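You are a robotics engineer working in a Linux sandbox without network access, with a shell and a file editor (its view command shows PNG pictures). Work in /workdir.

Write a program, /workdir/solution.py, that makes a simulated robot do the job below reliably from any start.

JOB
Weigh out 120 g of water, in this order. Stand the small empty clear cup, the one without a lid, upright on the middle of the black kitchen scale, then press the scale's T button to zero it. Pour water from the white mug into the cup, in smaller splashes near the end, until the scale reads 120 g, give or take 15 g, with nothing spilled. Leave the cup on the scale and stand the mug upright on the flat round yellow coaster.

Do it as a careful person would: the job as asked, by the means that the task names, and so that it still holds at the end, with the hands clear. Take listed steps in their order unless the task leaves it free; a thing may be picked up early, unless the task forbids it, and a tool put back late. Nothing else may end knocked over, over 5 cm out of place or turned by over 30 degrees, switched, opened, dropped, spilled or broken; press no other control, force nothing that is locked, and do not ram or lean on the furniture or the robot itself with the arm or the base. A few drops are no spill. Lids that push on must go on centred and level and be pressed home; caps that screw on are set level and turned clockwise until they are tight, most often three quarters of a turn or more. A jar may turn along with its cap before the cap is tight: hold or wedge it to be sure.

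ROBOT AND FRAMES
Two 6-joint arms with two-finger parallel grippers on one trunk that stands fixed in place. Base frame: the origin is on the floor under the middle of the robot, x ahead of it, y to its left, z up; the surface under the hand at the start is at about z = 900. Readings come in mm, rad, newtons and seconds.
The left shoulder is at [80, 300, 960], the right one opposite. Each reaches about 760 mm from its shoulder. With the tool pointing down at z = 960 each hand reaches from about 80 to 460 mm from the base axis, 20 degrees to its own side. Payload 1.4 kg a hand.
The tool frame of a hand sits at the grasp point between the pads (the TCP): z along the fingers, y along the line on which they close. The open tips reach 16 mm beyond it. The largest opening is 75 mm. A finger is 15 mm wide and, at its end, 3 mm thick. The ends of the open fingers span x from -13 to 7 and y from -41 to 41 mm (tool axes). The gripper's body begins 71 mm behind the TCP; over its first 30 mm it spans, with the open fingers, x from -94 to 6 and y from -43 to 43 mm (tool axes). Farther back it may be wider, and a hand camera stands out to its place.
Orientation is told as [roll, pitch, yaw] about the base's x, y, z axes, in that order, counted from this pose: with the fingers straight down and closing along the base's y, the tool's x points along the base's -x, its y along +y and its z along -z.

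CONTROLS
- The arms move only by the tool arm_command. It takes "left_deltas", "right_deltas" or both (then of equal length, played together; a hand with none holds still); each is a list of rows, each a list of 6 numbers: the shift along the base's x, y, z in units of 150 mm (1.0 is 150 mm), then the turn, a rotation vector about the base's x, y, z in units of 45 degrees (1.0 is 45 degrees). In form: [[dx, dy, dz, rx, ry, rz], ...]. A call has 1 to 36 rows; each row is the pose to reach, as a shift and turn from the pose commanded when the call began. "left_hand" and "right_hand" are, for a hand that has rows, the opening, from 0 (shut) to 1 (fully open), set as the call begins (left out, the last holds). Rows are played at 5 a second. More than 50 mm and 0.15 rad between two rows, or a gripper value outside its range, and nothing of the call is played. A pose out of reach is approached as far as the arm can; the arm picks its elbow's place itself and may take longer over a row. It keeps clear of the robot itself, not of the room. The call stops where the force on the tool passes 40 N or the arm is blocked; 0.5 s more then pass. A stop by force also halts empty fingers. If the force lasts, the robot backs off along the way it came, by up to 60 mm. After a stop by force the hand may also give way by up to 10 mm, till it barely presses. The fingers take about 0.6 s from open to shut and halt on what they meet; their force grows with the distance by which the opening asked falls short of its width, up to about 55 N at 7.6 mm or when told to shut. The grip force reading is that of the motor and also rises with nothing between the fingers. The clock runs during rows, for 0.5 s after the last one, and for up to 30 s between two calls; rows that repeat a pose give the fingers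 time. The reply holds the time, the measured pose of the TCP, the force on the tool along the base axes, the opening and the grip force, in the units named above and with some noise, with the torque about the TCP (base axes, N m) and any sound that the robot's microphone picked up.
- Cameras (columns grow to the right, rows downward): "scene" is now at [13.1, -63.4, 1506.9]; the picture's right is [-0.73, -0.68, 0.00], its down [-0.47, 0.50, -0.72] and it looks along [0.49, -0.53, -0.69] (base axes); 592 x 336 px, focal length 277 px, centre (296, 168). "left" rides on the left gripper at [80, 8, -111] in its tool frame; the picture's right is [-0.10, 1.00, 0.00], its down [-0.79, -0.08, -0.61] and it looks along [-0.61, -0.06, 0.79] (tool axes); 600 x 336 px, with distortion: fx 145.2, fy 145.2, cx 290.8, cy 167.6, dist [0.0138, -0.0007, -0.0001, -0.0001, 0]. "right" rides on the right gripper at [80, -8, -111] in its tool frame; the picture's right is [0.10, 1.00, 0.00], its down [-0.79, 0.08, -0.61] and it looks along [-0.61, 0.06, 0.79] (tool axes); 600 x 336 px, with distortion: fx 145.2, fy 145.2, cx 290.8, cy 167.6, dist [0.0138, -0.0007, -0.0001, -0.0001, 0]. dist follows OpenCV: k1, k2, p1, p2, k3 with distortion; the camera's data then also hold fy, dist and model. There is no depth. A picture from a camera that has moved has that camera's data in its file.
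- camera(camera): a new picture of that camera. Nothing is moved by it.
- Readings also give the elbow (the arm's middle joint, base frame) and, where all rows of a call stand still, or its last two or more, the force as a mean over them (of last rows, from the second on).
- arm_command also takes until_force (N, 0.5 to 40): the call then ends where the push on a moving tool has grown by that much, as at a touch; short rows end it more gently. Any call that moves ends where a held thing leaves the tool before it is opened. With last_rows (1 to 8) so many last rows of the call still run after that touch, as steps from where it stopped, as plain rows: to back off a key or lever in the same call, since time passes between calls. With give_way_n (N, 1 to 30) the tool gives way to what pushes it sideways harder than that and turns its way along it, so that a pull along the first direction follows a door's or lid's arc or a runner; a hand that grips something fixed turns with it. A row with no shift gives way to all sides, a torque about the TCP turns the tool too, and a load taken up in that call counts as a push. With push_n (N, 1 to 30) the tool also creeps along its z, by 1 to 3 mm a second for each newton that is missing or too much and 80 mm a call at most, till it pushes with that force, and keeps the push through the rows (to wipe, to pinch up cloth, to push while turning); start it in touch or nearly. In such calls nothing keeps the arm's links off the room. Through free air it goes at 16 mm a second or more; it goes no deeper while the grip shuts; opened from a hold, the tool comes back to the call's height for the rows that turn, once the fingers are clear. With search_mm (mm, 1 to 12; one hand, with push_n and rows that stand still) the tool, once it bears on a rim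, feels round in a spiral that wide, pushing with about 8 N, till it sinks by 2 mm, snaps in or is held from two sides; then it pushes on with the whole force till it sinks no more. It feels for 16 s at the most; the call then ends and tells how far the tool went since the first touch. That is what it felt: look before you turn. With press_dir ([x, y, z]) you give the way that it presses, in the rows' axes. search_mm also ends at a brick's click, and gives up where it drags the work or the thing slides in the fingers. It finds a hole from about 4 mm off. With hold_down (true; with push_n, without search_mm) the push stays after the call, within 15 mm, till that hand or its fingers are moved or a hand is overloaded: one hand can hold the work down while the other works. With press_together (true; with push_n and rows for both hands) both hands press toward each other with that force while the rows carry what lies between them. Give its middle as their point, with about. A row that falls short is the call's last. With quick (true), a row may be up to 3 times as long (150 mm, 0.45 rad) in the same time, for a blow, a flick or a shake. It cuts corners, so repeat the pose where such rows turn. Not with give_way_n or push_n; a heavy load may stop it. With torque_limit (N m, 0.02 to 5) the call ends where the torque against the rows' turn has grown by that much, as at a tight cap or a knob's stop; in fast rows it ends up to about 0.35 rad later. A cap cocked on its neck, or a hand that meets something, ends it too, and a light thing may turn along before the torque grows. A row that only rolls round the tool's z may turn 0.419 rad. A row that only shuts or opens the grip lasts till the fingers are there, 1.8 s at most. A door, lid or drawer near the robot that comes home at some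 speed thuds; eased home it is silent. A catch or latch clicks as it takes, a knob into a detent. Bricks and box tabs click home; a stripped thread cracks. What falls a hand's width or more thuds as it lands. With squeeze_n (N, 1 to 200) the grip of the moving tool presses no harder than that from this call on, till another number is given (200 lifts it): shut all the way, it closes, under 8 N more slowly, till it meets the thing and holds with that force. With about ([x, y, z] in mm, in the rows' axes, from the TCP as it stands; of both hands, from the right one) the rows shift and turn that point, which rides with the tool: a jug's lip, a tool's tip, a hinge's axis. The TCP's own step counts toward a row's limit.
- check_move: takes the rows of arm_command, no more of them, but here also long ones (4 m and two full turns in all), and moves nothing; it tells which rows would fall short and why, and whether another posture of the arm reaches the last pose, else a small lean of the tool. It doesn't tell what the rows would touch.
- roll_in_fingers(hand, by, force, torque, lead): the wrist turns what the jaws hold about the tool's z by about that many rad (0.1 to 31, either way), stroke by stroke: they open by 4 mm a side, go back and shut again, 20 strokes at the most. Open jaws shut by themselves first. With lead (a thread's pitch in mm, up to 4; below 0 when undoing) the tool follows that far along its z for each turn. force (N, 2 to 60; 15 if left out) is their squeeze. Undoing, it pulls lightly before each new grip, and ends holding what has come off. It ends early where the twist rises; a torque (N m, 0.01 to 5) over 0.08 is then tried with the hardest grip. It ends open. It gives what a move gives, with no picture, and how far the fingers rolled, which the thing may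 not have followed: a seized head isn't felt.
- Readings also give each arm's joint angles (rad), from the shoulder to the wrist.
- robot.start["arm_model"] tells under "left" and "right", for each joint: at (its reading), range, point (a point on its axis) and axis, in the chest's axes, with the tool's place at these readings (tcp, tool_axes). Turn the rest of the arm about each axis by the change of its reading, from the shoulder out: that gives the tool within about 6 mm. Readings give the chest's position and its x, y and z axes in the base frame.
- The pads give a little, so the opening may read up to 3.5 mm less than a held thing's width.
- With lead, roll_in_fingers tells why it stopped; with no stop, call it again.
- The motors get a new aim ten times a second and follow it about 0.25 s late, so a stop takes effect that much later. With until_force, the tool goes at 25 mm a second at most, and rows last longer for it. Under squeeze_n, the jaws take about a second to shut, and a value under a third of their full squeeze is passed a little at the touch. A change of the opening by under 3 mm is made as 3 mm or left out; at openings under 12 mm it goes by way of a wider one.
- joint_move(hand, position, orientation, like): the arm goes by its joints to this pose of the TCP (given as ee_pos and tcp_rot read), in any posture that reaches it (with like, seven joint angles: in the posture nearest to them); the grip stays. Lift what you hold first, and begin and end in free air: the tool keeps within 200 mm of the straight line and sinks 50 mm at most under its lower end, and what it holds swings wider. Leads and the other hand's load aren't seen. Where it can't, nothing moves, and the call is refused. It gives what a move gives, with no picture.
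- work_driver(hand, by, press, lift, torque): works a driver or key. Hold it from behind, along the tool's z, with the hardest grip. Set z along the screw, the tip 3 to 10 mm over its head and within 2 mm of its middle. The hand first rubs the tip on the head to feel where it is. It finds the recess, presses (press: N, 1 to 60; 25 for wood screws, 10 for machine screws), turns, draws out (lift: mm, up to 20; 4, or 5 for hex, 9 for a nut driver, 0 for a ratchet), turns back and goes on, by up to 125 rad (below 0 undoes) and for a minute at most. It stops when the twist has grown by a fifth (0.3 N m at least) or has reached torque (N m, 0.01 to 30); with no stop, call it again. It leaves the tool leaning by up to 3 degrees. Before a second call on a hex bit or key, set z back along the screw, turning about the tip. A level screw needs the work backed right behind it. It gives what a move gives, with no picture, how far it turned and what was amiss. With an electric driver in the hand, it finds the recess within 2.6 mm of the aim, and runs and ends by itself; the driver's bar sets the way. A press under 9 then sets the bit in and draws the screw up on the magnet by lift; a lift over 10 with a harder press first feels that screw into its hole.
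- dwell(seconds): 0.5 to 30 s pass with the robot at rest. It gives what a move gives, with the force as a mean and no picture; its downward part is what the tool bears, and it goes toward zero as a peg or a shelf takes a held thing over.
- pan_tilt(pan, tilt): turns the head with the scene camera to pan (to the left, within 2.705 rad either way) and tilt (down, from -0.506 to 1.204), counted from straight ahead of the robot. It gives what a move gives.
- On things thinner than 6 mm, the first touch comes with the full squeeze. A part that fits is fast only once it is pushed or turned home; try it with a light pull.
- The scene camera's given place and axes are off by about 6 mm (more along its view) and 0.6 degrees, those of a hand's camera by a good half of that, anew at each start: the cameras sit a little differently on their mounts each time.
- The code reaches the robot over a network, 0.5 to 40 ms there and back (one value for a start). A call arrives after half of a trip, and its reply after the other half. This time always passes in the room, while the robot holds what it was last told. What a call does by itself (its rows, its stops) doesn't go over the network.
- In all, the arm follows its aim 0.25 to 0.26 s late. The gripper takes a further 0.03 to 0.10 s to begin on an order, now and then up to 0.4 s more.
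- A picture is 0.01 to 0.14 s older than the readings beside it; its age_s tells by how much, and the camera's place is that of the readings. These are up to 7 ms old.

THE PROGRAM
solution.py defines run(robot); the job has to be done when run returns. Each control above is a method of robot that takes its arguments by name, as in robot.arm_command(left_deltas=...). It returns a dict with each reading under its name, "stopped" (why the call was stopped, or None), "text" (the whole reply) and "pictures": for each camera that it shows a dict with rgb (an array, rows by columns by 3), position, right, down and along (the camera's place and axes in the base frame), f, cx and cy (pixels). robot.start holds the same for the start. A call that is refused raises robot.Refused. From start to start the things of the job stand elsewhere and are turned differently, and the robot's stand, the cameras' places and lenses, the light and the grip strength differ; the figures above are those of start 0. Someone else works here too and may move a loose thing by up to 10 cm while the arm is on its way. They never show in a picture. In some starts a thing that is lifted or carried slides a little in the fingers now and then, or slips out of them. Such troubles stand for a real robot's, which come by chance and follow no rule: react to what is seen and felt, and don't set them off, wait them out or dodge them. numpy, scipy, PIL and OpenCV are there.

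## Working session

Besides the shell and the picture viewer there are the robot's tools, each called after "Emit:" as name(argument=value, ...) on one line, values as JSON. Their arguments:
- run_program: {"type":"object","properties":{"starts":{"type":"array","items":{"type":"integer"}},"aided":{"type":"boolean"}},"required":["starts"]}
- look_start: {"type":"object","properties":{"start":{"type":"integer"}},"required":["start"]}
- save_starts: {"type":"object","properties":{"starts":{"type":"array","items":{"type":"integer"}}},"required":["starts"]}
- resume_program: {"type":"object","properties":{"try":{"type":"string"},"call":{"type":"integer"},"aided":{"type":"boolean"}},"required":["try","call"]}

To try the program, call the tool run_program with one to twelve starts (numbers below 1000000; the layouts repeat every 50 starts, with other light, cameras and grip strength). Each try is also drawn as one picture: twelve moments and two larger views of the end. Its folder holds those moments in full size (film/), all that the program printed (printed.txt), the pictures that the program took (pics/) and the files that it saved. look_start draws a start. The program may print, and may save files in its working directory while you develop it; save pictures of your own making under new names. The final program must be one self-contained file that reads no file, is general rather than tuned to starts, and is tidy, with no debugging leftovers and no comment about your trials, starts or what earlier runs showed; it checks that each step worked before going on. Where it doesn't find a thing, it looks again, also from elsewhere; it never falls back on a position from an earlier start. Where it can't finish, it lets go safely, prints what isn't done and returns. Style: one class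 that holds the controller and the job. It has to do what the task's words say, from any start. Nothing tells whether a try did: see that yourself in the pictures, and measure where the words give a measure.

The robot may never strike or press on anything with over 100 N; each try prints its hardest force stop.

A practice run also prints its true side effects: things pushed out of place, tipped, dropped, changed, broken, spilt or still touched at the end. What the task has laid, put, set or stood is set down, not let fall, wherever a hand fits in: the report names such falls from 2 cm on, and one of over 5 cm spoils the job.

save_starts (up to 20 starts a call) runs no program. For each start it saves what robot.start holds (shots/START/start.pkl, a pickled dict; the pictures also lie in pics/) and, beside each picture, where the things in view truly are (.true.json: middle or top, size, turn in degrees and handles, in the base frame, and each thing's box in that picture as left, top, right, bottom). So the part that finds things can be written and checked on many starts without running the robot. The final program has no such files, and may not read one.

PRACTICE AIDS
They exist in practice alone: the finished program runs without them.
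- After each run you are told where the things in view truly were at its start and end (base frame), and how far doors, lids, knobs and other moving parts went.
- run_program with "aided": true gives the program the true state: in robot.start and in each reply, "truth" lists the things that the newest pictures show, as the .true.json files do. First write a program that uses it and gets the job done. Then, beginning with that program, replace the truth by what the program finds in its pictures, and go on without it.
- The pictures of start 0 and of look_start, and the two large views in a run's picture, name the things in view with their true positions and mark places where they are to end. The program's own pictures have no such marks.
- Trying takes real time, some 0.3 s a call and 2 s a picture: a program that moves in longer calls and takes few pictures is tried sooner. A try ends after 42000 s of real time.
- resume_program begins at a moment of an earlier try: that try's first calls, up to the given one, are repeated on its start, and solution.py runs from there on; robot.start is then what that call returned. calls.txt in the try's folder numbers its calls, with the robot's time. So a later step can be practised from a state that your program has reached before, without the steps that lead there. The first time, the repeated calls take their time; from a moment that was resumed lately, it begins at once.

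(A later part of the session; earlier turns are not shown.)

```bash
cd /workdir && sed -n 326,440p dev/p3.py; cat dev/off.py; cat build; ls dev
```

```text
    def pour(self):
        """Pour until the scale shows the weight, taking the mug anew whenever something has come out of place."""
        for _ in range(5):
            self.stand_cup()
            self.pour_with(self.take_mug())
            if self.in_cup > TARGET - TOLERANCE + 5:
                return
            self.put_away()
            self.survey(*SHAPES)
        raise RuntimeError("cannot pour enough water")

    def pour_with(self, hand):
        """Bring the gripped mug to the cup, pour in ever smaller splashes while all is in order, and right it."""
        watcher = OTHER[hand]
        heading = self.plan_pour(hand, inv(self.things["mug"]))[1]
        self.in_mug = self.in_mug or water_under(0, -35)

        def tool_at(tilt, away=0.0):
            return self.tool_for("mug", pouring(place_of(self.pose("cup")), heading, -SIDE[hand], tilt, away))

        def in_order():
            seen = self.review("mug")
            return (seen and seen["mug"] and seen["cup"] and self.stands_on("cup", "scale", PAN, 30)
                    and self.trouble(hand, tool_at(np.array([45, 72])), 12, carrying="mug").max() < 8)

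        others = np.array([self.tool(hand), tool_at(0, 1), tool_at(45), tool_at(72)])
        self.watch(watcher, others)
        self.read_weight(watcher, others)
        if not (self.lift("mug") and self.travel(hand, tool_at(0, 1), pace=0.4) and in_order()):
            return
        tilt = brim_tilt(self.in_mug) - 12
        if self.move(hand, *tool_at(np.linspace(0, tilt, 6), np.linspace(1, 0.2, 6)), pace=0.5):
            self.settle(hand, tool_at(tilt, 0.2), 3)
        try:
            for _ in range(12):
                missing = TARGET - self.in_cup
                if missing <= 5 or not (in_order() and self.settle(hand, tool_at(tilt))):
                    break
                tilts = self.plan_splash(max(0.6 * missing, min(missing, 10)))
                tilt, before = tilts[-1], self.in_cup
                self.splash(hand, tool_at, tilts)
                self.reckon_rest(tilts, self.read_weight(watcher, others) - before)
        finally:
            if "mug" in self.holder and self.holds("mug"):
                self.move(hand, *tool_at(np.linspace(tilt, 0, 6), np.linspace(0, 1, 6)), pace=0.5)
        self.read_weight(watcher, others)

    def splash(self, hand, tool_at, tilts):
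        grams = self.outflow(self.in_mug, tilts)
        if self.move(hand, tool_at(tilts[0]), pace=0.3):
            self.play(hand, [self.as_read(hand, tool) for tool in tool_at(tilts[1:])], self.mug_weight(grams))
            self.in_cup += grams
        self.wait(1.0)

    def reckon_rest(self, tilts, poured):
        """Work out what is left in the mug from what a splash has poured."""
        amounts = self.in_mug + np.arange(-60, 60)
        miss = abs(self.outflow(amounts, tilts) - poured) + 0.02 * abs(amounts - self.in_mug)
        self.in_mug = amounts[miss.argmin()] - poured

    def stand_mug(self):
        for _ in range(4):
            hand = self.holder.get("mug") or self.take_mug()
            if self.pose("mug")[2, 3] > TABLE + 20 or self.lift("mug"):
                self.set_down("mug", self.plan_coaster(hand, inv(self.things["mug"]))[1], "coaster", 50)
            self.park(hand)
            self.park(OTHER[hand])
            self.survey("mug")
            if self.stands_on("mug", "coaster", 0, 18):
                return
        raise RuntimeError("cannot get the mug onto the coaster")

    # ------------------------------------------------------------ the whole job

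    def put_away(self):
        """Stand whatever is held where it was taken from, and get the hands clear."""
        for name in list(self.holder):
            self.set_down(name, self.picked_at[name], gap=50 if name == "mug" else OPEN)
        for hand in SIDE:
            self.park(hand)

    def check(self):
        self.survey("scale", "cup")
        self.stand_cup()
        if abs(self.in_cup - TARGET) > TOLERANCE:
            raise RuntimeError(f"the scale shows {self.in_cup:.0f} g")

    def attempt(self, step):
        try:
            step()
        except (RuntimeError, ValueError, self.robot.Refused) as error:
            print(f"Stopped: {error}.")
            return False
        return True

    def run(self):
        steps = [(self.get_ready, "find the things"), (self.stand_cup, "stand the cup on the scale"),
                 (self.tare, "zero the scale"), (self.pour, f"pour {TARGET} g"),
                 (self.stand_mug, "stand the mug on the coaster"), (self.check, f"leave {TARGET} g on the scale")]
        while steps and self.attempt(steps[0][0]):
            steps.pop(0)
        if steps:
            print("Not done: " + ", ".join(task for _, task in steps) + ".")
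            self.attempt(self.put_away)
        else:
            print(f"Done: the scale shows {self.in_cup} g.")


def run(robot):
    WaterWeigher(robot).run()
# offline helper: a WaterWeigher on a saved picture
import pickle,glob,numpy as np,cv2
from viz import loadpic,grid
from solution import *
class Fake:
    def __init__(s,start): s.start=pickle.load(open(f'/workdir/shots/{start%50}/start.pkl','rb'))
def weigher(start,pic):
    w=WaterWeigher(Fake(start)); w.reading=dict(w.reading)
    for h in SIDE: w.reading[h+'_ee_pos']=[178,504*SIDE[h],1070]; w.reading[h+'_tcp_rot']=[0,-0.52,1.05*SIDE[h]]
    w.facing=0 if start%50 else -45
    v=make_view(loadpic(pic)); v.camera='scene'; return w,v
import json
from dv import true_pose,TN
def truth_of(start):
    T={}
    for f in glob.glob(f'/workdir/shots/{start%50}/pics/*.true.json'):
        d=json.load(open(f))
        for t in (d if isinstance(d,list) else d.get('things',d.get('truth'))): T[t['name']]=t
    return T
class Ideal(WaterWeigher):
    """no robot: moves are only recorded"""
    def __init__(s,start):
        s.tools={}; s.gaps={'left':75,'right':75}; f=Fake(start); s.reading=f.start
        for h in SIDE: s.tools[h]=WaterWeigher.read(s,h)
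        super().__init__(f); T=truth_of(start); s.paths=[]
        for n in SHAPES: s.things[n]=true_pose(T,n)
        s.facing=bearing(s.things['scale'][:3,0])
        for h in SIDE: s.park(h)
    def read(s,h): return s.tools[h]
    def gap(s,h): return s.gaps[h]
    def move(s,h,*p,**k): s.paths.append(np.array([s.tools[h],*p])); s.tools[h]=p[-1]; return True
    def settle(s,h,p,*a): s.tools[h]=p; return True
    def room(s,h,P,n,gap): c,r=arm_balls(h,P,gap); return (distance_to(n,s.things[n],c)-r).min(-1)
#!/bin/bash
# ./build final | ./build dev | ./build VARIANT
cd /workdir; cat dev/p1.py dev/p2.py dev/p3.py > solution.py
[ "$1" = final ] || { if [ -f dev/$1.py ]; then sed "/^#VARIANT/r dev/$1.py" dev/wrap.py; else cat dev/wrap.py; fi >> solution.py; }
python3 dev/lint.py && wc -l solution.py; rm -rf __pycache__
base.py
cal.py
crop.py
dv.py
ed.py
fr.py
kin.py
lint.py
mont.py
mv.py
ocr.py
off.py
ov.py
p1.py
p2.py
p3.py
sheet.py
sum.sh
summ.py
v0.py
viz.py
wrap.py
```

```bash
cd /workdir && cat dev/p1.py
```

```text
"""Weigh out 120 g of water: cup onto the scale, tare, pour from the mug, mug onto the coaster.

Lengths are in mm and poses are 4 x 4 matrices in the base frame. The arms read their own poses
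only roughly, so one Kalman filter tracks the joint errors, the camera mounts and the things
together. It is fed by fitting the things' outlines to the pictures.
"""
from itertools import product
from types import SimpleNamespace

import cv2
import numpy as np
from scipy.spatial.transform import Rotation

TARGET, TOLERANCE = 120, 15
TABLE = 900.0
UP = np.array([0.0, 0.0, 1.0])
DOWN = np.diag([-1.0, 1.0, -1.0])
SIDE = {"left": 1, "right": -1}
OTHER = {"left": "right", "right": "left"}
inv, norm = np.linalg.inv, np.linalg.norm


# ---------------------------------------------------------------- geometry

def unit(v):
    return v / (norm(v, axis=-1, keepdims=True) + 1e-12)


def dot(a, b):
    return (a * b).sum(-1)


def vector(x, y, z):
    return np.stack(np.broadcast_arrays(x, y, z), -1).astype(float)


def turn(rotvec):
    rotvec = np.asarray(rotvec, float)
    return Rotation.from_rotvec(rotvec.reshape(-1, 3)).as_matrix().reshape(rotvec.shape + (3,))


def frame(axes, place=(0, 0, 0)):
    pose = np.zeros(np.broadcast_shapes(axes.shape[:-2], np.shape(place)[:-1]) + (4, 4))
    pose[..., :3, :3], pose[..., :3, 3], pose[..., 3, 3] = axes, place, 1
    return pose


def shift(x=0, y=0, z=0):
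    return frame(np.eye(3), vector(x, y, z))


def spin(x=0, y=0, z=0):
    """The pose turned by a rotation vector in degrees."""
    return frame(turn(np.radians(vector(x, y, z))))


def upright(place, yaw=0):
    return frame(turn(np.radians(vector(0, 0, yaw))), place)


def pitched(pitch):
    """Tool axes with the fingers raised from straight down toward x by so many degrees."""
    return spin(y=-np.asarray(pitch)) @ frame(DOWN)


def place_of(pose):
    return pose[..., :3, 3]


def bearing(v):
    return np.degrees(np.arctan2(v[..., 1], v[..., 0]))


def wrap(degrees):
    return (degrees + 180) % 360 - 180


def apply(pose, points):
    return points @ np.swapaxes(pose[..., :3, :3], -1, -2) + pose[..., None, :3, 3]


def backed(tool, back, up):
    """A tool pose drawn back level and raised."""
    return frame(tool[..., :3, :3], place_of(tool) - back * unit(tool[..., :3, 2] * [1, 1, 0]) + up * UP)


def between(a, b):
    """The shift and the rotation vector, in base axes, that lead from one pose to another."""
    return b[:3, 3] - a[:3, 3], Rotation.from_matrix(b[:3, :3] @ a[:3, :3].T).as_rotvec()


def stride(a, b, length, angle):
    """How many steps of at most this length and angle lie between two poses."""
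    step, rotvec = between(a, b)
    return max(norm(step) / length, norm(rotvec) / angle)


def blend(a, b, parts):
    step, rotvec = between(a, b)
    parts = np.asarray(parts)[..., None]
    return frame(turn(parts * rotvec) @ a[:3, :3], a[:3, 3] + parts * step)


def screw(twist):
    """The motion of a small twist (rotation vector, then velocity)."""
    return frame(turn(twist[..., :3]), (turn(twist[..., :3] / 2) @ twist[..., 3:, None])[..., 0])


def adjoint(pose):
    """Carries twists from a pose's own axes to those of its parent."""
    axes = pose[:3, :3]
    return np.block([[axes, np.zeros((3, 3))], [np.cross(pose[:3, 3], axes.T).T, axes]])


def combinations(*choices):
    """One array for each list of choices, together running through all combinations."""
    return [grid.ravel() for grid in np.meshgrid(*choices, indexing="ij")]


def ring(radius, z, count=48):
    angle = np.arange(count) * 2 * np.pi / count
    return vector(radius * np.cos(angle), radius * np.sin(angle), z)


def box(xs, ys, zs):
    return np.array(list(product(xs, ys, zs)), float)


def resample(points, step):
    length = np.r_[0, np.cumsum(norm(np.diff(points, axis=0), axis=1))]
    marks = np.arange(step / 2, length[-1], step)
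    return np.stack([np.interp(marks, length, column) for column in points.T], -1)


def plate(half_x, half_y, corner, z):
    """The edge of a rectangle with round corners."""
    arc = apply(spin(z=3.75), ring(corner, z))
    edge = arc + np.sign(arc) * [half_x - corner, half_y - corner, 0]
    return resample(np.vstack([edge, edge[:1]]), min(corner, 5))


# ---------------------------------------------------------------- the things
# Each has its origin under its middle. The scale's display and the mug's handle lie toward -x.

CUP_RADIUS, CUP_HEIGHT = 35.0, 85.0
MUG_RADIUS, MUG_BORE, MUG_HEIGHT, MUG_DEPTH = 41.0, 38.0, 110.0, 105.0
MUG_GRAMS = 95.0
HANDLE = np.array([-73.5, 0.0, 63.0])
COASTER_RADIUS, COASTER_HEIGHT = 56.0, 4.0
SIZE = {"cup": (CUP_RADIUS, CUP_HEIGHT), "mug": (MUG_RADIUS, MUG_HEIGHT), "coaster": (COASTER_RADIUS, COASTER_HEIGHT)}
PAN = np.array([18.0, 0.0, 18.0])
BUTTON = np.array([-86.0, -55.0, 21.0])
DISPLAY, DISPLAY_HALF = np.array([-86.4, 0.0, 18.0]), (12.4, 30.9)


def part(cue, *points, tube=0.0, above=-1.0):
    """A convex body, or a tube along a curve, whose edges above some height stand out in the named cue."""
    return SimpleNamespace(cue=cue, points=np.vstack(points), tube=tube, above=above)


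HANDLE_CURVE = resample(vector([-44, -60, -69, -73.5, -73.5, -69, -60, -44], 0,
                               [93, 93, 88, 78, 46, 36, 31, 31]), 5)
SHAPES = {
    "scale": [part("dark", plate(110, 85, 21, 18), plate(110, 85, 21, 0), above=17.5),
              part("light", plate(*DISPLAY_HALF, 1, 0) + DISPLAY)],
    "coaster": [part("yellow", ring(COASTER_RADIUS, 0), ring(COASTER_RADIUS, COASTER_HEIGHT))],
    "mug": [part("white", ring(MUG_RADIUS, 3), ring(MUG_RADIUS, MUG_HEIGHT)),
            part("ridge", ring(MUG_RADIUS - 1.5, MUG_HEIGHT, 30), tube=1.5),
            part("white", HANDLE_CURVE, tube=5.5)],
    "cup": [part("clear", ring(27.5, 0), ring(CUP_RADIUS, CUP_HEIGHT))],
}


def distance_to(name, pose, points):
    """How far points lie outside a thing."""
    x, y, z = np.moveaxis(apply(inv(pose), points), -1, 0)
    if name == "scale":
        return norm(np.maximum(vector(abs(x) - 110, abs(y) - 85, z - BUTTON[2]), 0), axis=-1)
    radius, height = SIZE[name]
    body = np.hypot(np.maximum(np.hypot(x, y) - radius, 0), np.maximum(abs(z - height / 2) - height / 2, 0))
    if name == "mug":
        return np.minimum(body, norm(np.maximum(vector(abs(x + 60) - 20, abs(y) - 6, abs(z - 62) - 37), 0), axis=-1))
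    return body


# ---------------------------------------------------------------- the arms

UPPER_ARM, FOREARM, WRIST_LINK = 264.0, 252.2, 74.0
WRIST = np.array([-44.0, 0.0, -166.3])
STIFFNESS = np.array([80e3, 80e3, 80e3, 11e3, 11e3, 11e3])  # N mm a radian
FRICTION = np.array([0.004, 0.008, 0.007, 0.007, 0.004, 0.004])  # radians by which the joints trail their commands


def shoulder(hand):
    return np.array([60.0, 300.0 * SIDE[hand], 960.0])


def posture(hand, tool):
    """The joints' places and axes for tool poses, and the strain: 0 at ease, 1 at a limit of the arm."""
    along, wrist = tool[..., :3, 2], apply(tool, WRIST[None])[..., 0, :]
    out = unit((wrist - shoulder(hand)) * [1, 1, 0])
    across = np.cross(UP, out)
    link = unit(along - dot(along, across)[..., None] * across)
    root, bend = shoulder(hand) + 20 * out, wrist - WRIST_LINK * link
    span = norm(bend - root, axis=-1)
    spread = np.arccos(np.clip((UPPER_ARM ** 2 + span ** 2 - FOREARM ** 2) / (2 * UPPER_ARM * span), -1, 1))
    lean = np.arctan2(dot(bend - root, out), (bend - root)[..., 2]) - spread
    elbow = root + UPPER_ARM * (np.sin(lean)[..., None] * out + np.cos(lean)[..., None] * UP)
    forearm, swivel = unit(bend - elbow), np.cross(across, link)
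    flex = np.arctan2(dot(np.cross(forearm, link), across), dot(forearm, link)) - 0.24
    sway = np.arcsin(np.clip(dot(along, across), -1, 1))
    roll = np.arctan2(dot(np.cross(swivel, tool[..., :3, 0]), along), dot(swivel, tool[..., :3, 0]))
    strain = np.max([(span - 465) / 49, (230 - span) / 100, (abs(lean - 0.26) - 1.45) / 0.3,
                     (abs(flex) - 1.2) / 0.3, (abs(sway) - 0.85) / 0.45, (abs(roll) - 1.7) / 0.3,
                     (130 - dot(wrist - shoulder(hand), out)) / 90, 0 * span], axis=0)
    angles = np.stack([np.arctan2(out[..., 1], out[..., 0]), lean,
                       np.arccos(np.clip(dot(forearm, elbow - root) / UPPER_ARM, -1, 1)), flex, -sway, roll], -1)
    return SimpleNamespace(strain=strain, angles=angles, places=[shoulder(hand), root, elbow, bend, wrist, wrist],
                           axes=[UP, across, across, across, swivel, along])


def joint_twists(hand, tool):
    arm = posture(hand, tool)
    return np.hstack([arm.axes, np.cross(arm.places, arm.axes)])


def bent(hand, tool, angles):
    """The motion of a tool when the arm's joints turn by small angles."""
    return np.linalg.multi_dot(list(screw(joint_twists(hand, tool) * angles[:, None])))


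def finger(gap, side):
    return np.array([(6, 0, 15), (-6, 0, 15), (6, 4, 13), (-6, 4, 13), (6, 20, -48), (6, 0, -60),
                     (-94, 0, -66), (-94, 20, -66), (6, 22, -72)]) * [1, side, 1] + [0, side * gap / 2, 0]


def finger_backs(gap):
    """The outer edges of the fingers as a hand's own camera sees them."""
    back = np.array([(5, 1.5, 14.5), (5, 3, 12), (5, 17, -40), (5, 8, -40), (-2.7, 0, 11.4)]) + [0, gap / 2, 0]
    return [part("black", back * [1, side, 1], above=-38) for side in (1, -1)]


def hand_bodies(gap):
    """Convex bodies, in tool axes, that make up a gripper."""
    return [finger(gap, 1), finger(gap, -1), box((-94, 6), (-45, 45), (-71, -101)),
            np.vstack([ring(33, z, 12) for z in (-101, -130, -160, -195)]) + [WRIST[0], 0, 0]]


def arm_balls(hand, tool, gap):
    """Centres and radii of balls that stand for an arm. The first four are the fingers."""
    half = gap / 2
    balls = np.array([(-2, half, 7, 9), (-2, -half, 7, 9), (-20, half + 4, -30, 22), (-20, -half - 4, -30, 22),
                      (-16, 30, -80, 26), (-16, -30, -80, 26), (-72, 30, -80, 26), (-72, -30, -80, 26),
                      (-44, 0, -125, 38), (30, 0, -125, 18), (84, 8 * SIDE[hand], -117, 21), (*WRIST, 48)])
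    _, root, elbow, bend, _, _ = posture(hand, tool).places
    limb = np.stack([bend, (2 * bend + elbow) / 3, (bend + 2 * elbow) / 3, elbow, (elbow + root) / 2], -2)
    return np.concatenate([apply(tool, balls[:, :3]), limb], -2), np.r_[balls[:, 3], [52] * 5]


# ---------------------------------------------------------------- pictures

FIT_NOISE = np.diag([0.006] * 3 + [0.9] * 3) ** 2


def make_view(picture):
    """A picture with its lens and its cues, each scaled so that a clear edge is a step of about 1."""
    red, green, blue = picture["rgb"].astype(np.float32).transpose(2, 0, 1)
    grey = (red + green + blue) / 3
    cues = {"dark": (0.6 * blue - red) / 40, "black": -red / 30, "light": grey / 50, "ridge": blue / 14,
            "yellow": (np.minimum(red, green) - 0.55 * np.maximum(red, green) - 0.45 * blue) / 20,
            "white": (np.minimum(red, blue) - 0.3 * np.maximum(red, green)) / 20,
            "clear": -abs(np.log(blue + 40) - 1.8 * np.log(red + 40) + 4.15) / 0.085}
    axes = Rotation.from_matrix(np.array([picture[k] for k in ("right", "down", "along")]).T).as_matrix()
    return SimpleNamespace(cues=cues, blurred={}, grey=grey, colours=(red, green, blue),
                           told=frame(axes, picture["position"]),
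                           focal=np.array([picture["f"], picture.get("fy", picture["f"])]),
                           centre=np.array([picture["cx"], picture["cy"]]) - 0.5,
                           distortion=picture.get("dist", (0, 0))[:2])


def project(view, points):
    local = (points - view.pose[:3, 3]) @ view.pose[:3, :3]
    flat = local[..., :2] / np.maximum(local[..., 2:], 1e-3)
    square = np.minimum(dot(flat, flat), 9)[..., None]
    flat = flat * (1 + square * (view.distortion[0] + square * view.distortion[1]))
    return np.clip(flat * view.focal + view.centre, -9999, 9999)


def sample(image, pixels):
    """Values between the pixels; NaN outside the picture."""
    grid = pixels.reshape(-1, pixels.shape[-2], 2).astype(np.float32)
    return cv2.remap(image, grid, None, cv2.INTER_LINEAR, borderValue=np.nan).reshape(pixels.shape[:-1])


def silhouette(view, points):
    """Indices of the points that bound a convex body in a picture."""
    ahead = np.flatnonzero((points - view.pose[:3, 3]) @ view.pose[:3, 2] > 8)
    if len(ahead) < 3:
        return ahead[:0]
    return ahead[cv2.convexHull(project(view, points[ahead]).astype(np.float32), returnPoints=False)[:, 0]]


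def depth_map(view, bodies):
    """For each pixel, how far off the nearest of these convex bodies is."""
    depth = np.full(view.grey.shape, 9999, np.float32)
    ranges = [norm(body.mean(0) - place_of(view.pose)) for body in bodies]
    for index in np.argsort(ranges)[::-1]:
        edge = bodies[index][silhouette(view, bodies[index])]
        if len(edge):
            cv2.fillConvexPoly(depth, np.int32(project(view, edge).round()), float(ranges[index]))
    return cv2.erode(depth, np.ones((5, 5), np.uint8), borderValue=0)


def in_sight(view, points):
    return sample(view.depth, project(view, points)) > norm(points - place_of(view.pose), axis=-1)


def meets_mug(points, ways):
    """Whether rays from points run into the mug's body, all in its axes."""
    rays = points[..., None, :] + np.arange(3, 130, 3)[:, None] * unit(ways)[..., None, :]
    return ((norm(rays[..., :2], axis=-1) < MUG_RADIUS) & (abs(2 * rays[..., 2] - MUG_HEIGHT) < MUG_HEIGHT)).any(-1)


def outline(view, pose, shape):
    """The visible edges of a shape: for each part, points in the shape's axes and their normals in the picture."""
    eye, edges = place_of(inv(pose) @ view.pose), []
    for piece in shape:
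        if piece.tube:
            out = unit(np.cross(np.gradient(piece.points, axis=0), piece.points - eye)) * piece.tube
            core = np.vstack([piece.points] * 2)
            points = core + np.vstack([out, -out])
            normals = unit(project(view, apply(pose, points)) - project(view, apply(pose, core)))
            free = ~meets_mug(core, eye - core)
        else:
            corners = piece.points[silhouette(view, apply(pose, piece.points))]
            fine = resample(np.vstack([corners, corners[:1]]), 1.0) if len(corners) else corners
            picks = np.flatnonzero(fine[:, 2] > piece.above)[::int(np.clip(len(fine) // 50, 3, 7))]
            if len(picks) < 5:
                continue
            way = unit(np.gradient(project(view, apply(pose, fine)), axis=0))[picks]
            points, normals = fine[picks], way[:, ::-1] * [1, -1]
            free = np.ones(len(points), bool)
        seen = free & in_sight(view, apply(pose, points))
        if seen.any():
            edges.append(SimpleNamespace(part=piece, points=points[seen], normals=normals[seen], share=seen.mean()))
    return edges


def support(view, poses, edges, reach):
    """For each pose, how well the picture bears the edges out, from 1 down; reach is the blur in pixels."""
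    steps = []
    for edge in edges:
        key = (edge.part.cue, reach)
        if key not in view.blurred:
            view.blurred[key] = cv2.GaussianBlur(view.cues[edge.part.cue], (0, 0), 0.5 * reach)
        pixels = project(view, apply(poses, edge.points))
        inner, outer = (sample(view.blurred[key], pixels + way * reach * edge.normals) for way in (-1, 1))
        steps.append(np.nan_to_num(inner - outer))
    steps = np.concatenate(steps, -1)
    return np.maximum(steps / np.hypot(steps, 0.8), -0.3).mean(-1)


def edge_offsets(view, pose, edge, reach):
    """How far along its normal each point's edge lies in the picture, and how strong it is."""
    marks = np.arange(-reach - 1.5, reach + 1.6, 0.5)
    pixels = project(view, apply(pose, edge.points))[:, None] + marks[:, None] * edge.normals[:, None]
    along = (edge.normals[:, ::-1] * [1, -1])[:, None]
    profile = np.mean([sample(view.cues[edge.part.cue], pixels + k * along) for k in (-1, 0, 1)], 0)
    steps, marks = np.nan_to_num(profile[:, :-4] - profile[:, 4:]), marks[2:-2]
    if edge.part.cue == "white":
        steps = np.maximum(steps, -0.6 * steps)
    best = 1 + np.argmax((steps * (1 - 0.3 * (marks / reach) ** 2))[:, 1:-1], 1)
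    before, peak, after = (steps[np.arange(len(best)), best + k] for k in (-1, 0, 1))
    return marks[best] + 0.25 * np.clip((after - before) / np.maximum(2 * peak - before - after, 1e-3), -2, 2), peak


def edge_motion(view, pose, edges, modes):
    """How many pixels each point moves along its normal for each column of twists."""
    points, normals = np.vstack([e.points for e in edges]), np.vstack([e.normals for e in edges])
    moved = project(view, apply(pose @ screw(0.01 * modes.T), points)) - project(view, apply(pose, points))
    return 100 * dot(moved, normals).T


def fit_outline(view, pose, shape, doubt, random):
    """Fit a shape to a picture, given the covariance of its twist; None if too little of it shows.

    Gives the twist, the information that the picture holds on it, and the share of the outline that was met.
    """
    edges = outline(view, pose, shape)
    if not edges or edges[0].part is not shape[0] or edges[0].share < 0.2:
        return None
    modes = np.linalg.cholesky(doubt + FIT_NOISE)
    best, cloud = np.zeros(6), 1.3 * np.eye(6)
    motion = edge_motion(view, pose, edges, modes)
    for count in (1500, 500, 400, 300, 300, 300, 300):
        spread = np.median(norm(motion @ cloud, axis=1))
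        if spread < 0.9:
            break
        trials = np.vstack([best, best + random.standard_normal((count, 6)) @ cloud.T])
        reach = int(np.clip(round(spread / 2.5), 1, 5))
        merit = 60 * support(view, pose @ screw(trials @ modes.T), edges, reach) - 0.5 * dot(trials, trials)
        elite = trials[np.argsort(-merit)[:20]]
        best = elite[0]
        cloud = np.linalg.cholesky(0.6 * (elite - best).T @ (elite - best) / 20 + 0.03 * cloud @ cloud.T)
        edges = outline(view, pose @ screw(modes @ best), shape) or edges
    for reach in (3.5, 2.5, 2.0):
        now = pose @ screw(modes @ best)
        edges = outline(view, now, shape)
        if not edges or edges[0].part is not shape[0]:
            return None
        offsets, strength = np.hstack([edge_offsets(view, now, edge, reach) for edge in edges])
        motion, step = edge_motion(view, now, edges, modes), np.zeros(6)
        slack = np.hypot(0.6, 0.6 * view.focal[0] / norm(
            apply(now, np.vstack([e.points for e in edges])) - place_of(view.pose), axis=1))
        for _ in range(4):
            miss = (offsets - motion @ step) / slack
            weights = np.clip(strength - 0.25, 0, 0.75) / (1 + (2 * miss / reach) ** 2) ** 2 / (4 * slack ** 2)
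            gain = motion.T * weights @ motion
            step = np.linalg.solve(gain + np.eye(6), motion.T @ (weights * offsets) - best)
        best = best + step
    met = (strength > 0.45) & (abs(miss) < 1.5)
    return SimpleNamespace(twist=modes @ best, information=inv(modes).T @ gain @ inv(modes), surprise=best @ best,
                           met=met[:len(edges[0].points)].mean(), share=edges[0].share, edges=edges, hits=met)


def search_table(view, shape, middle, extent, yaws):
    """Likely upright poses of a shape around a place, the best first."""
    pixel = norm(middle - place_of(view.pose)) / view.focal[0]
    reach = int(np.clip(round(5 / pixel), 2, 5))
    near = np.arange(-40, 40, 8 if len(yaws) > 1 else 5)
    offsets = vector(*combinations(near, near), 0)
    tiles = np.arange(-(extent // 80), extent // 80 + 1) * 80
    found = []
    for x, y, yaw in product(tiles, tiles, yaws):
        centre = middle + [x, y, 0]
        if min(norm(centre - shoulder(hand)) for hand in SIDE) > 880:
            continue
        edges = outline(view, upright(centre, yaw), shape)
        if edges and edges[0].share > 0.3:
            poses = upright(centre + offsets, yaw)
            merit = support(view, poses, edges, reach) * min(1, 0.4 + edges[0].share)
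            found.append((merit.max(), poses[merit.argmax()]))
    return sorted(found, key=lambda entry: -entry[0])


# The display's characters as strokes, x to the right and y up, in hundredths of the type size.
GLYPHS = {
    "0": [(28, 64, 17, 60, 12, 50, 11, 34, 12, 19, 17, 9, 28, 4, 38, 9, 43, 19, 45, 34, 43, 50, 38, 60, 28, 64)],
    "1": [(10, 53, 28, 64, 30, 64, 30, 5), (11, 5, 48, 5)],
    "2": [(11, 53, 17, 61, 28, 64, 39, 61, 44, 50, 40, 39, 17, 19, 9, 5, 47, 5)],
    "3": [(11, 54, 17, 62, 28, 64, 39, 61, 43, 51, 38, 40, 24, 35, 39, 31, 45, 20, 40, 8, 28, 4, 16, 7, 10, 16)],
    "4": [(39, 5, 39, 64, 34, 64, 7, 22, 7, 19, 50, 19)],
    "5": [(44, 64, 14, 64, 12, 35, 29, 41, 41, 36, 46, 23, 41, 9, 28, 4, 16, 7, 10, 15)],
    "6": [(43, 57, 38, 62, 29, 64, 17, 59, 11, 44, 11, 26, 16, 10, 28, 4, 40, 9, 45, 22, 41, 35, 30, 39, 20, 36, 12, 28)],
    "7": [(9, 63, 45, 63, 45, 59, 30, 34, 24, 18, 22, 5)],
    "8": [(28, 36, 16, 41, 12, 51, 17, 61, 28, 65, 39, 61, 44, 51, 40, 41, 28, 36, 15, 31, 10, 20, 15, 8, 28, 4,
           41, 8, 46, 20, 41, 31, 28, 36)],
    "9": [(12, 12, 17, 7, 26, 4, 38, 9, 44, 25, 44, 43, 39, 59, 27, 64, 15, 60, 10, 47, 14, 34, 25, 29, 35, 32, 43, 41)],
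    "g": [(47, 48, 47, 2, 42, -12, 31, -16, 20, -14, 14, -8),
          (46, 36, 38, 46, 27, 48, 16, 43, 11, 27, 15, 11, 26, 6, 38, 9, 46, 18)],
    "-": [(9, 26, 24, 26)],
    " ": [],
}
ADVANCE = {" ": 27.8, "-": 33.3, "g": 61.1}
READINGS = np.arange(-40, 300)


def draw_reading(grams):
    """The ink of the display for a weight, at 2 pixels a mm."""
    strokes, pen = [], 0
    for character in f"{grams} g":
        strokes += [np.reshape(stroke, (-1, 2)) + [pen, 0] for stroke in GLYPHS[character]]
        pen += ADVANCE.get(character, 55.6)
    size = min(1.76, 425 / pen)
    ink = np.zeros((200, 496), np.float32)
    cv2.polylines(ink, [np.int32((stroke - [pen / 2 - 1, 24]) * [size, -size] + [248, 100]) for stroke in strokes],
                  False, 1, round(11 * size))
    return cv2.resize(ink, (124, 50), interpolation=cv2.INTER_AREA)


def read_display(view, scale, inks, likely):
    """The weight shown, or None if it is not legible. Of two that look alike, the one nearer the likely one wins."""
    across, down = np.meshgrid((np.arange(124) - 61.5) / 2, (np.arange(50) - 24.5) / 2)
    points = apply(scale, vector(-down, -across, 0) + DISPLAY)
    if not in_sight(view, points)[4:-4, 4:-4].all():
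        return None
    match = np.zeros(len(inks))
    for stretch in (0.96, 0.98, 1, 1.02, 1.04):
        points = apply(scale, vector(-down, -stretch * across, 0) + DISPLAY)
        face = np.nan_to_num(sample(view.grey, project(view, points)))
        paper = cv2.GaussianBlur(cv2.dilate(face, np.ones((31, 15), np.uint8)), (0, 0), 6)
        dark = (1 - face / np.maximum(paper, 1))[2:-2, 2:-2]
        match = np.maximum(match, [cv2.matchTemplate(dark, ink[4:-4, 5:-5], cv2.TM_CCOEFF_NORMED).max()
                                   for ink in inks])
    best = np.argmax(match - 0.0003 * np.clip(abs(READINGS - likely), 5, 60))
    return int(READINGS[best]) if match[best] > 0.8 else None


def edge_colours(view, pose, edge):
    """The median colours just inside and just outside the lower part of an outline."""
    low = edge.points[:, 2] <= np.median(edge.points[:, 2]) + 1
    pixels = project(view, apply(pose, edge.points[low]))
    return [np.array([np.median(np.nan_to_num(sample(colour, pixels + way * edge.normals[low]))) + 1
                      for colour in view.colours]) for way in (-3.5, 4.5)]


def handle_evidence(view, mug, yaws):
    """How strongly a picture shows the handle, as a white ridge, for each of these yaws of the mug."""
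    cue, eye = view.cues["white"], place_of(view.pose)
    core = apply(upright(place_of(mug), yaws), HANDLE_CURVE)
    out = 11 * unit(np.cross(np.gradient(core, axis=1), core - eye))
    middle, one, other = (sample(cue, project(view, core + k * out)) for k in (0, 1, -1))
    white = np.median(np.nan_to_num(sample(cue, project(view, apply(mug, ring(25, 60))))))
    behind = meets_mug(core - place_of(mug), eye - core)
    body = depth_map(view, [apply(mug, SHAPES["mug"][0].points)])
    before = sample(body, project(view, core)) < 9000
    votes = np.tanh(np.where(before, np.clip(middle - np.maximum(one, other), 0, 2) / 2 - 0.1,
                             np.minimum((2 * middle - one - other) / 4 - 0.2, middle - 0.4 * white)))
    return np.nansum(votes * (in_sight(view, core) & ~behind), 1)


def water_line(view, mug):
    """How far under the rim the dark line of the water lies on the mug's far wall; None if it does not show."""
    eye, drops, darkness = place_of(inv(mug) @ view.pose), np.arange(14, 75, 0.5), []
    for drop in drops:
        line = ring(MUG_BORE, MUG_HEIGHT - drop, 120)
        at_rim = line + (eye - line) * drop / (eye[2] - line[0, 2])
        line = apply(mug, line[norm(at_rim[:, :2], axis=1) < MUG_BORE - 7])
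        if len(line) < 8 or not in_sight(view, line).all():
            break
        under, on, over = (sample(view.grey, project(view, line + k * UP)).mean() for k in (-5, 0, 5))
        darkness.append(0.4 * under + 0.6 * over - on)
    return drops[np.argmax(darkness)] if darkness and max(darkness) > 4 else None


# ---------------------------------------------------------------- water

def water_under(tilt, head=0.0):
    """The grams of water in the tilted mug when it stands so many mm over the lip."""
    across = (np.arange(100) + 0.5) / 50 * MUG_BORE
    slope = np.radians(np.asarray(tilt, float))[..., None]
    depth = MUG_DEPTH + np.asarray(head)[..., None] / np.cos(slope) - across * np.tan(slope)
    return np.maximum(depth, 0) @ np.sqrt(across * (2 * MUG_BORE - across)) * MUG_BORE / 25000


def brim_tilt(grams):
    """The tilt at which so much water reaches the lip."""
    tilts = np.arange(88.0, 0, -0.5)
    return np.interp(grams, water_under(tilts), tilts)


def pouring(cup, heading, side, tilt, away=0.0):
    """The mug tilted sideways with its lip over the cup's middle, or up to all the way beside it as away nears 1."""
    slope = np.radians(np.maximum(tilt, 45))
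    height = CUP_HEIGHT + CUP_RADIUS / np.tan(slope) + (9 + away + 20 * away * (1 - away)) / np.sin(slope)
    return (upright(cup, heading) @ shift(0, -side * 70 * away, height) @ spin(x=-side * np.asarray(tilt))
            @ shift(0, -side * MUG_RADIUS, -MUG_HEIGHT))
```

```bash
cd /workdir && cat dev/ed.py dev/wrap.py dev/sum.sh dev/lint.py; dev/sum.sh 020 'read_weight \[|Done|Not done|Stopped' 120 | head -90
```

```text
def ed(f,*pairs):
    f='/workdir/dev/'+f+'.py'; s=open(f).read()
    for a,b in zip(pairs[::2],pairs[1::2]):
        assert s.count(a)==1,(s.count(a),a)
        s=s.replace(a,b)
    open(f,'w').write(s)
def fn(f,text):
    """replace the def of the same name and indentation"""
    import re
    f='/workdir/dev/'+f+'.py'; s=open(f).read(); text=text.strip('\n')+'\n'
    m=re.match(r'( *)def (\w+)\(',text); ind,name=m.groups()
    m=re.search(r'^%sdef %s\(.*\n(?:(?:%s +.*)?\n)*'%(ind,name,ind),s,re.M); assert m,name
    old=m.group(0); tail='\n'*(len(old)-len(old.rstrip('\n'))-1)
    open(f,'w').write(s[:m.start()]+text+tail+s[m.end():])

# ================= DEV WRAPPER =================
import pickle, traceback, time, sys
np.set_printoptions(precision=1,suppress=True,linewidth=220)
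TN=dict(scale='kitchen scale',coaster='round coaster',mug='plastic mug',cup='rinsing cup')
_fit=fit_outline; LAST={}; MOVES=[]
def fit_outline(v,pose,shape,doubt,r):
    f=_fit(v,pose,shape,doubt,r); LAST['f']=f,pose; return f
class Proxy:
    def __init__(s,r): s.r=r; s.start=r.start; s.Refused=r.Refused; s.n=0; s.truth={}; s.fresh={}; s.t=0
    def __getattr__(s,k):
        def f(**kw):
            rep=getattr(s.r,k)(**kw)
            if k=='arm_command': MOVES.append((s.n+1,kw,{a:b for a,b in rep.items() if a not in('pictures','text')},{n:(h,s.w.things[n]) for n,h in s.w.holder.items()}))
            s.n+=1; s.t=rep.get('time_s',s.t)
            for t in rep.get('truth') or []: s.truth[t['name']]=t; s.fresh[t['name']]=s.t
            if k=='camera': s.rgb=rep['pictures'][kw['camera']]['rgb']
            if rep.get('stopped'): print('!!STOP',s.n,rep['stopped'])
            return rep
        return f
class Dev(WaterWeigher):
    def log(s,*a): print('%3d %5.1f'%(s.robot.n,s.robot.t),*a)
    def snap(s,c):
        v=super().snap(c); v.n=s.robot.n; v.im=cv2.resize(np.ascontiguousarray(s.robot.rgb[:,:,::-1]),None,fx=2,fy=2,interpolation=cv2.INTER_CUBIC); v.txt=''; return v
    def draw(s,v,ok):
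        f,p=LAST['f']
        if f:
            uv=project(v,apply(p@screw(f.twist),np.vstack([e.points for e in f.edges])))
            for q,h in zip(uv*2+.5,f.hits): cv2.circle(v.im,tuple(int(x) for x in q*16),18,((255,0,0) if ok else (255,255,0)) if h else (0,0,255),-1,cv2.LINE_AA,4)
        cv2.imwrite('o%03d_%s.jpg'%(v.n,v.camera),v.im if v.camera=='scene' else v.im[::-1,::-1],[cv2.IMWRITE_JPEG_QUALITY,80])
    def track(s,v,n,again=True):
        ok=super().track(v,n,again)
        if not again: v.txt+=' ~'; return ok
        pass; f,p=LAST['f']; s.draw(v,ok)
        if f: v.txt+=' %s%s%d/%d'%(n[:2],{True:'+',False:'-',None:'?'}[ok],f.met*100,f.surprise)
        return ok
    def fit_fingers(s,v):
        super().fit_fingers(v); s.draw(v,True); v.txt+=' f%d%s'%(LAST['f'][0].hits.mean()*100,place_of(s.mount[v.camera]))
    def errs(s):
        T=s.robot.truth; out=''
        if 'kitchen scale' not in T or 'scale' not in s.things: return out
        off=np.array(T['kitchen scale']['centre'])-place_of(s.pose('scale'))-[0,0,9]
        for n,c in (('cup',(0,0,42.5)),('mug',(-19.5,0,55))):
            if n in s.things and s.robot.fresh.get(TN[n])==s.robot.t:
                P=s.pose(n); out+=' %s%s'%(n,np.round(apply(P,np.array([c]))[0]+off-T[TN[n]]['centre']).astype(int))
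                if n in s.holder: out+=' tilt %.1f/%d'%(np.degrees(np.arccos(min(1,P[2,2]))),T[TN[n]]['tilt'])
                if n=='mug' and P[2,2]>.95: out+=' yaw%+d'%wrap(bearing(P[:3,0])-180-T[TN[n]]['yaw'])
        return out
    def look(s,*c):
        r=super().look(*c); s.log('  look',' |'.join(k[0].upper()+s.views[k].txt for k in c),'  E',s.errs()); return r
    def settle(s,h,p,within=1.5):
        n=s.robot.n; r=super().settle(h,p,within); a,b=between(s.tool(h),p)
        if not r or max(norm(a),100*norm(b))>within: s.log('  settle',r,h,s.robot.n-n,a,np.degrees(b))
        return r
    def play(s,h,reads,*f,**o):
        r=super().play(h,reads,*f,**o)
        if len(reads)>7 and s.holder.get('mug')==h: a,b=between(s.read(h),reads[-1]); s.log('   trail',len(reads),a,np.degrees(b))
        if not r: a,b=between(s.read(h),reads[-1]); s.log('!!short',h,a,np.degrees(b))
        return r
    def travel(s,h,g,*a,**k):
        s.log(' travel',h,place_of(g).round(),'az %d pitch %d strain %.2f'%(bearing(g[:3,2]),np.degrees(np.arccos(-g[2,2])),posture(h,g).strain))
        return super().travel(h,g,*a,**k)
    def let_go(s,n,*a,**k):
        t=s.robot.truth.get(TN[n]); s.log('let_go',n,t and (t['centre'],t['tilt'],t['foot_top_z']),s.reading[s.holder[n]+'_ft_force'])
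        return super().let_go(n,*a,**k)
    def attempt(s,step):
        def g():
            try: step()
            except Exception: print('!!EXC',traceback.format_exc()[-600:]); raise
        return super().attempt(g)
    def shown(s,c):
        r=super().shown(c); s.log('  shown',c,r); return r
def _traced(name):
    def f(s,*a,**k):
        r=getattr(WaterWeigher,name)(s,*a,**k)
        s.log(name,[x for x in a if isinstance(x,(str,int,float))],'->',r,{'survey':lambda:s.views['scene'].txt+s.errs(),'pick':lambda:'gap %.1f'%s.gap(a[1])+s.errs(),'plan_splash':lambda:'in_mug %.0f'%s.in_mug,'find':lambda:r and place_of(s.pose(a[1]))}.get(name,str)()); return r
    setattr(Dev,name,f)
for _n in 'survey find pick set_down tare turn_mug plan_splash read_weight'.split(): _traced(_n)
def layout(robot):
    T={t['name']:t for t in robot.start.get('truth') or []}
    return LAYOUTS.get(tuple(int(x) for x in T['kitchen scale pan']['top'][:2]+T['plastic mug']['centre'][:2])) if 'plastic mug' in T else None
LAYOUTS={(486,-359,228,-580):0,(548,90,446,-132):1,(598,90,484,-116):2,(598,140,497,-68):3,(548,90,474,-205):4,(598,90,621,-213):5,(548,90,442,-175):6,(548,140,459,-191):7,(548,90,476,-203):8,(548,90,539,-245):9,(548,-10,520,-303):10,(548,90,547,-216):11,(548,90,438,-84):12,(548,90,496,-194):13,(548,90,478,-77):14,(548,40,462,-171):15,(548,-10,454,-217):16,(598,-60,513,-229):17,(548,90,480,-187):18,(598,140,529,-63):19,(548,90,511,-214):20,(598,90,482,-87):21,(548,-10,511,-289):22,(548,-10,456,-206):23,(548,90,528,-162):24,(498,-60,431,-258):25,(598,-60,508,-250):26,(548,90,498,-232):27,(598,90,499,-131):28,(648,90,586,-213):29,(548,90,538,-222):30,(548,90,539,-188):31,(648,90,546,-231):32,(548,-10,458,-291):33,(598,-60,501,-326):34,(548,40,510,-303):35,(548,140,451,-157):36,(548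,140,443,-43):37,(548,90,528,-94):38,(598,40,534,-272):39,(648,90,584,-87):40,(598,90,504,-150):41,(748,-10,662,-161):42,(648,-10,573,-228):43,(548,140,471,-164):44,(548,-10,469,-302):45,(598,90,529,-205):46,(548,90,483,-240):47,(548,40,455,-212):48,(548,140,472,-194):49}
#VARIANT
def run(robot):
    t=time.process_time(); w=Dev(Proxy(robot)); w.robot.w=w; MOVES.append({a:b for a,b in robot.start.items() if a not in('pictures','text')})
    try: w.run(); w.log('END')
    except Exception: print('!!EXC',traceback.format_exc()[-700:])
    pickle.dump(MOVES,open('moves.pkl','wb'))
    print('cpu %.0f'%(time.process_time()-t),{h:np.degrees(e) for h,e in w.joint_error.items()}); print('\n'*2500)
#!/bin/bash
for d in /workdir/runs/$(printf %03d $1)_start*; do echo "== $(basename $d)"; grep -E "${2:-!!|Error|pick|let_go|settle False|END|find .*False|shown .* None|strain (1|0\.9)}" $d/printed.txt | cut -c1-${3:-170}; done
import dis,builtins,sys,re,types
sys.path.insert(0,'/workdir'); import solution
src=open('/workdir/solution.py').read()
def walk(c):
    for i in dis.get_instructions(c):
        if i.opname=='LOAD_GLOBAL' and not hasattr(solution,i.argval) and not hasattr(builtins,i.argval): print('UNDEFINED',i.argval,c.co_name)
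    for k in c.co_consts:
        if isinstance(k,types.CodeType): walk(k)
walk(compile(src,'s','exec'))
src=src.split('# ================= DEV')[0]
for a in set(re.findall(r'self\.(\w+)',src)):
    if not hasattr(solution.WaterWeigher,a) and a not in solution.WaterWeigher.__init__.__code__.co_names: print('UNDEFINED self.',a)
for a in set(re.findall(r'def (\w+)',src)+re.findall(r'\b[A-Z][A-Z_]{2,}\b',src)):
    if len(re.findall(r'\b%s\b'%a,src))<2 and not re.search(r'cv2\.'+a,src) and a!='__init__': print('unused',a)
== 016_start0
 83 114.8 read_weight ['left'] -> 0 
== 016_start3
117 157.9 read_weight ['left'] -> 0 
== 016_start42
 90 127.7 read_weight ['left'] -> 0 
```

```bash
cd /workdir && dev/sum.sh 20 'read_weight \[|Done|Not done|Stopped' 120 | awk '/^==/{printf "\n%s ",$2;next}/read_weight/{printf "%s ",$NF;next}{printf "| %s",$0}'; echo; grep -c berth dev/p2.py; grep -v '^$' runs/020_start143/printed.txt | sed -n 25,60p | cut -c1-170
```

```text
020_start108 0 77 104 115 115 | Done: the scale shows 115 g.
020_start112 0 83 104 115 115 | Done: the scale shows 115 g.
020_start114 0 76 99 114 119 119 | Done: the scale shows 119 g.
020_start115 | Stopped: cannot find the mug.| Not done: pour 120 g, stand the mug on the coaster, leave 120 g on the scale.
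020_start118 0 83 102 115 115 | Done: the scale shows 115 g.
020_start119 0 75 104 114 121 121 | Done: the scale shows 121 g.
020_start120 | Stopped: cannot find the cup.| Not done: stand the cup on the scale, zero the scale, pour 120 g, stand the mug on the coaster, leave 120 g on the scale
020_start121 0 84 109 118 118 | Done: the scale shows 118 g.
020_start123 | Stopped: cannot find the mug.| Not done: pour 120 g, stand the mug on the coaster, leave 120 g on the scale.
020_start126 0 81 105 116 116 | Done: the scale shows 116 g.
020_start133 0 0 75 102 115 115 | Done: the scale shows 115 g.
020_start143 | Stopped: cannot get hold of the mug.| Not done: pour 120 g, stand the mug on the coaster, leave 120 g on the scale.
0
 59  82.6   shown scene 0
 59  82.6  travel right [ 177. -504. 1070.] az -60 pitch 30 strain 0.00
 60  89.5 tare [] -> None 
 61  89.5 survey ['scale', 'coaster', 'mug', 'cup'] -> None  sc+100/0 co+100/0 mu+97/0 cu+86/0 cup[1 0 0] mug[ 0 -3  0] yaw-2
 63  89.5  travel right [ 534. -351. 1068.] az 67 pitch 60 strain 2.31
 72 102.3   settle False right 8 [12.1  5.7  4.8] [0.4 0.  6.1]
 73 103.6 pick ['mug', 'right', 50, 10.5, 200] -> False gap 49.8 cup[1 0 0] mug[ 0 -3  0] yaw-2
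 73 103.6  travel right [ 177. -504. 1070.] az -60 pitch 30 strain 0.00
 75 109.4 survey ['scale', 'coaster', 'mug', 'cup'] -> None  sc+100/0 co+100/0 mu+97/0 cu+94/0 cup[1 0 0] mug[ 0 -3  0] yaw-2
 76 109.4  travel right [ 534. -351. 1068.] az 67 pitch 60 strain 2.31
 85 123.0   settle False right 8 [ 4.7 -5.4  6.6] [0.3 1.7 3.7]
 86 124.3 pick ['mug', 'right', 50, 10.5, 200] -> False gap 49.8 cup[1 0 0] mug[ 0 -3  0] yaw-2
 86 124.3  travel right [ 177. -504. 1070.] az -60 pitch 30 strain 0.00
 88 130.2 survey ['scale', 'coaster', 'mug', 'cup'] -> None  sc+100/0 co+100/0 mu+97/0 cu+81/0 cup[1 0 0] mug[ 0 -3  0] yaw-2
 89 130.2  travel right [ 534. -351. 1068.] az 67 pitch 60 strain 2.30
 98 143.6   settle False right 8 [ 3.2 -9.   6.6] [0.2 1.9 3. ]
 99 144.9 pick ['mug', 'right', 50, 10.5, 200] -> False gap 49.8 cup[1 0 0] mug[ 0 -3  0] yaw-2
 99 144.9  travel right [ 177. -504. 1070.] az -60 pitch 30 strain 0.00
101 150.9 survey ['scale', 'coaster', 'mug', 'cup'] -> None  sc+100/0 co+100/0 mu+98/0 cu+88/0 cup[2 0 0] mug[ 0 -3  0] yaw-2
102 150.9  travel right [ 534. -351. 1068.] az 67 pitch 60 strain 2.30
111 164.3   settle False right 8 [  2.7 -11.4   6.2] [-0.2  2.   2.6]
112 165.6 pick ['mug', 'right', 50, 10.5, 200] -> False gap 49.8 cup[2 0 0] mug[ 0 -3  0] yaw-2
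112 165.6  travel right [ 177. -504. 1070.] az -60 pitch 30 strain 0.00
114 171.6 survey ['scale', 'coaster', 'mug', 'cup'] -> None  sc+100/0 co+100/0 mu+98/0 cu+83/0 cup[2 0 0] mug[ 0 -3  0] yaw-2
115 171.6  travel right [ 534. -351. 1068.] az 67 pitch 60 strain 2.30
124 185.1   settle False right 8 [  2.6 -10.1   6. ] [-0.1  1.9  2.6]
125 186.5 pick ['mug', 'right', 50, 10.5, 200] -> False gap 49.8 cup[2 0 0] mug[ 0 -3  0] yaw-2
125 186.5  travel right [ 177. -504. 1070.] az -60 pitch 30 strain 0.00
127 192.4 survey ['scale', 'coaster', 'mug', 'cup'] -> None  sc+100/0 co+100/0 mu+98/0 cu+86/0 cup[2 0 0] mug[ 1 -3  0] yaw-2
128 192.4  travel right [ 534. -350. 1068.] az 67 pitch 60 strain 2.29
137 205.8   settle False right 8 [ 2.5 -9.8  7.6] [-0.2  2.   2.9]
138 207.2 pick ['mug', 'right', 50, 10.5, 200] -> False gap 49.8 cup[2 0 0] mug[ 1 -3  0] yaw-2
138 207.2  travel right [ 177. -504. 1070.] az -60 pitch 30 strain 0.00
140 213.1 survey ['scale', 'coaster', 'mug', 'cup'] -> None  sc+100/0 co+100/0 mu+98/0 cu+88/0 cup[2 0 0] mug[ 1 -3  0] yaw-2
141 213.1  travel right [ 534. -350. 1068.] az 67 pitch 60 strain 2.28
150 226.8   settle False right 8 [  2.7 -10.2   7.3] [-0.3  1.8  2.7]
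```

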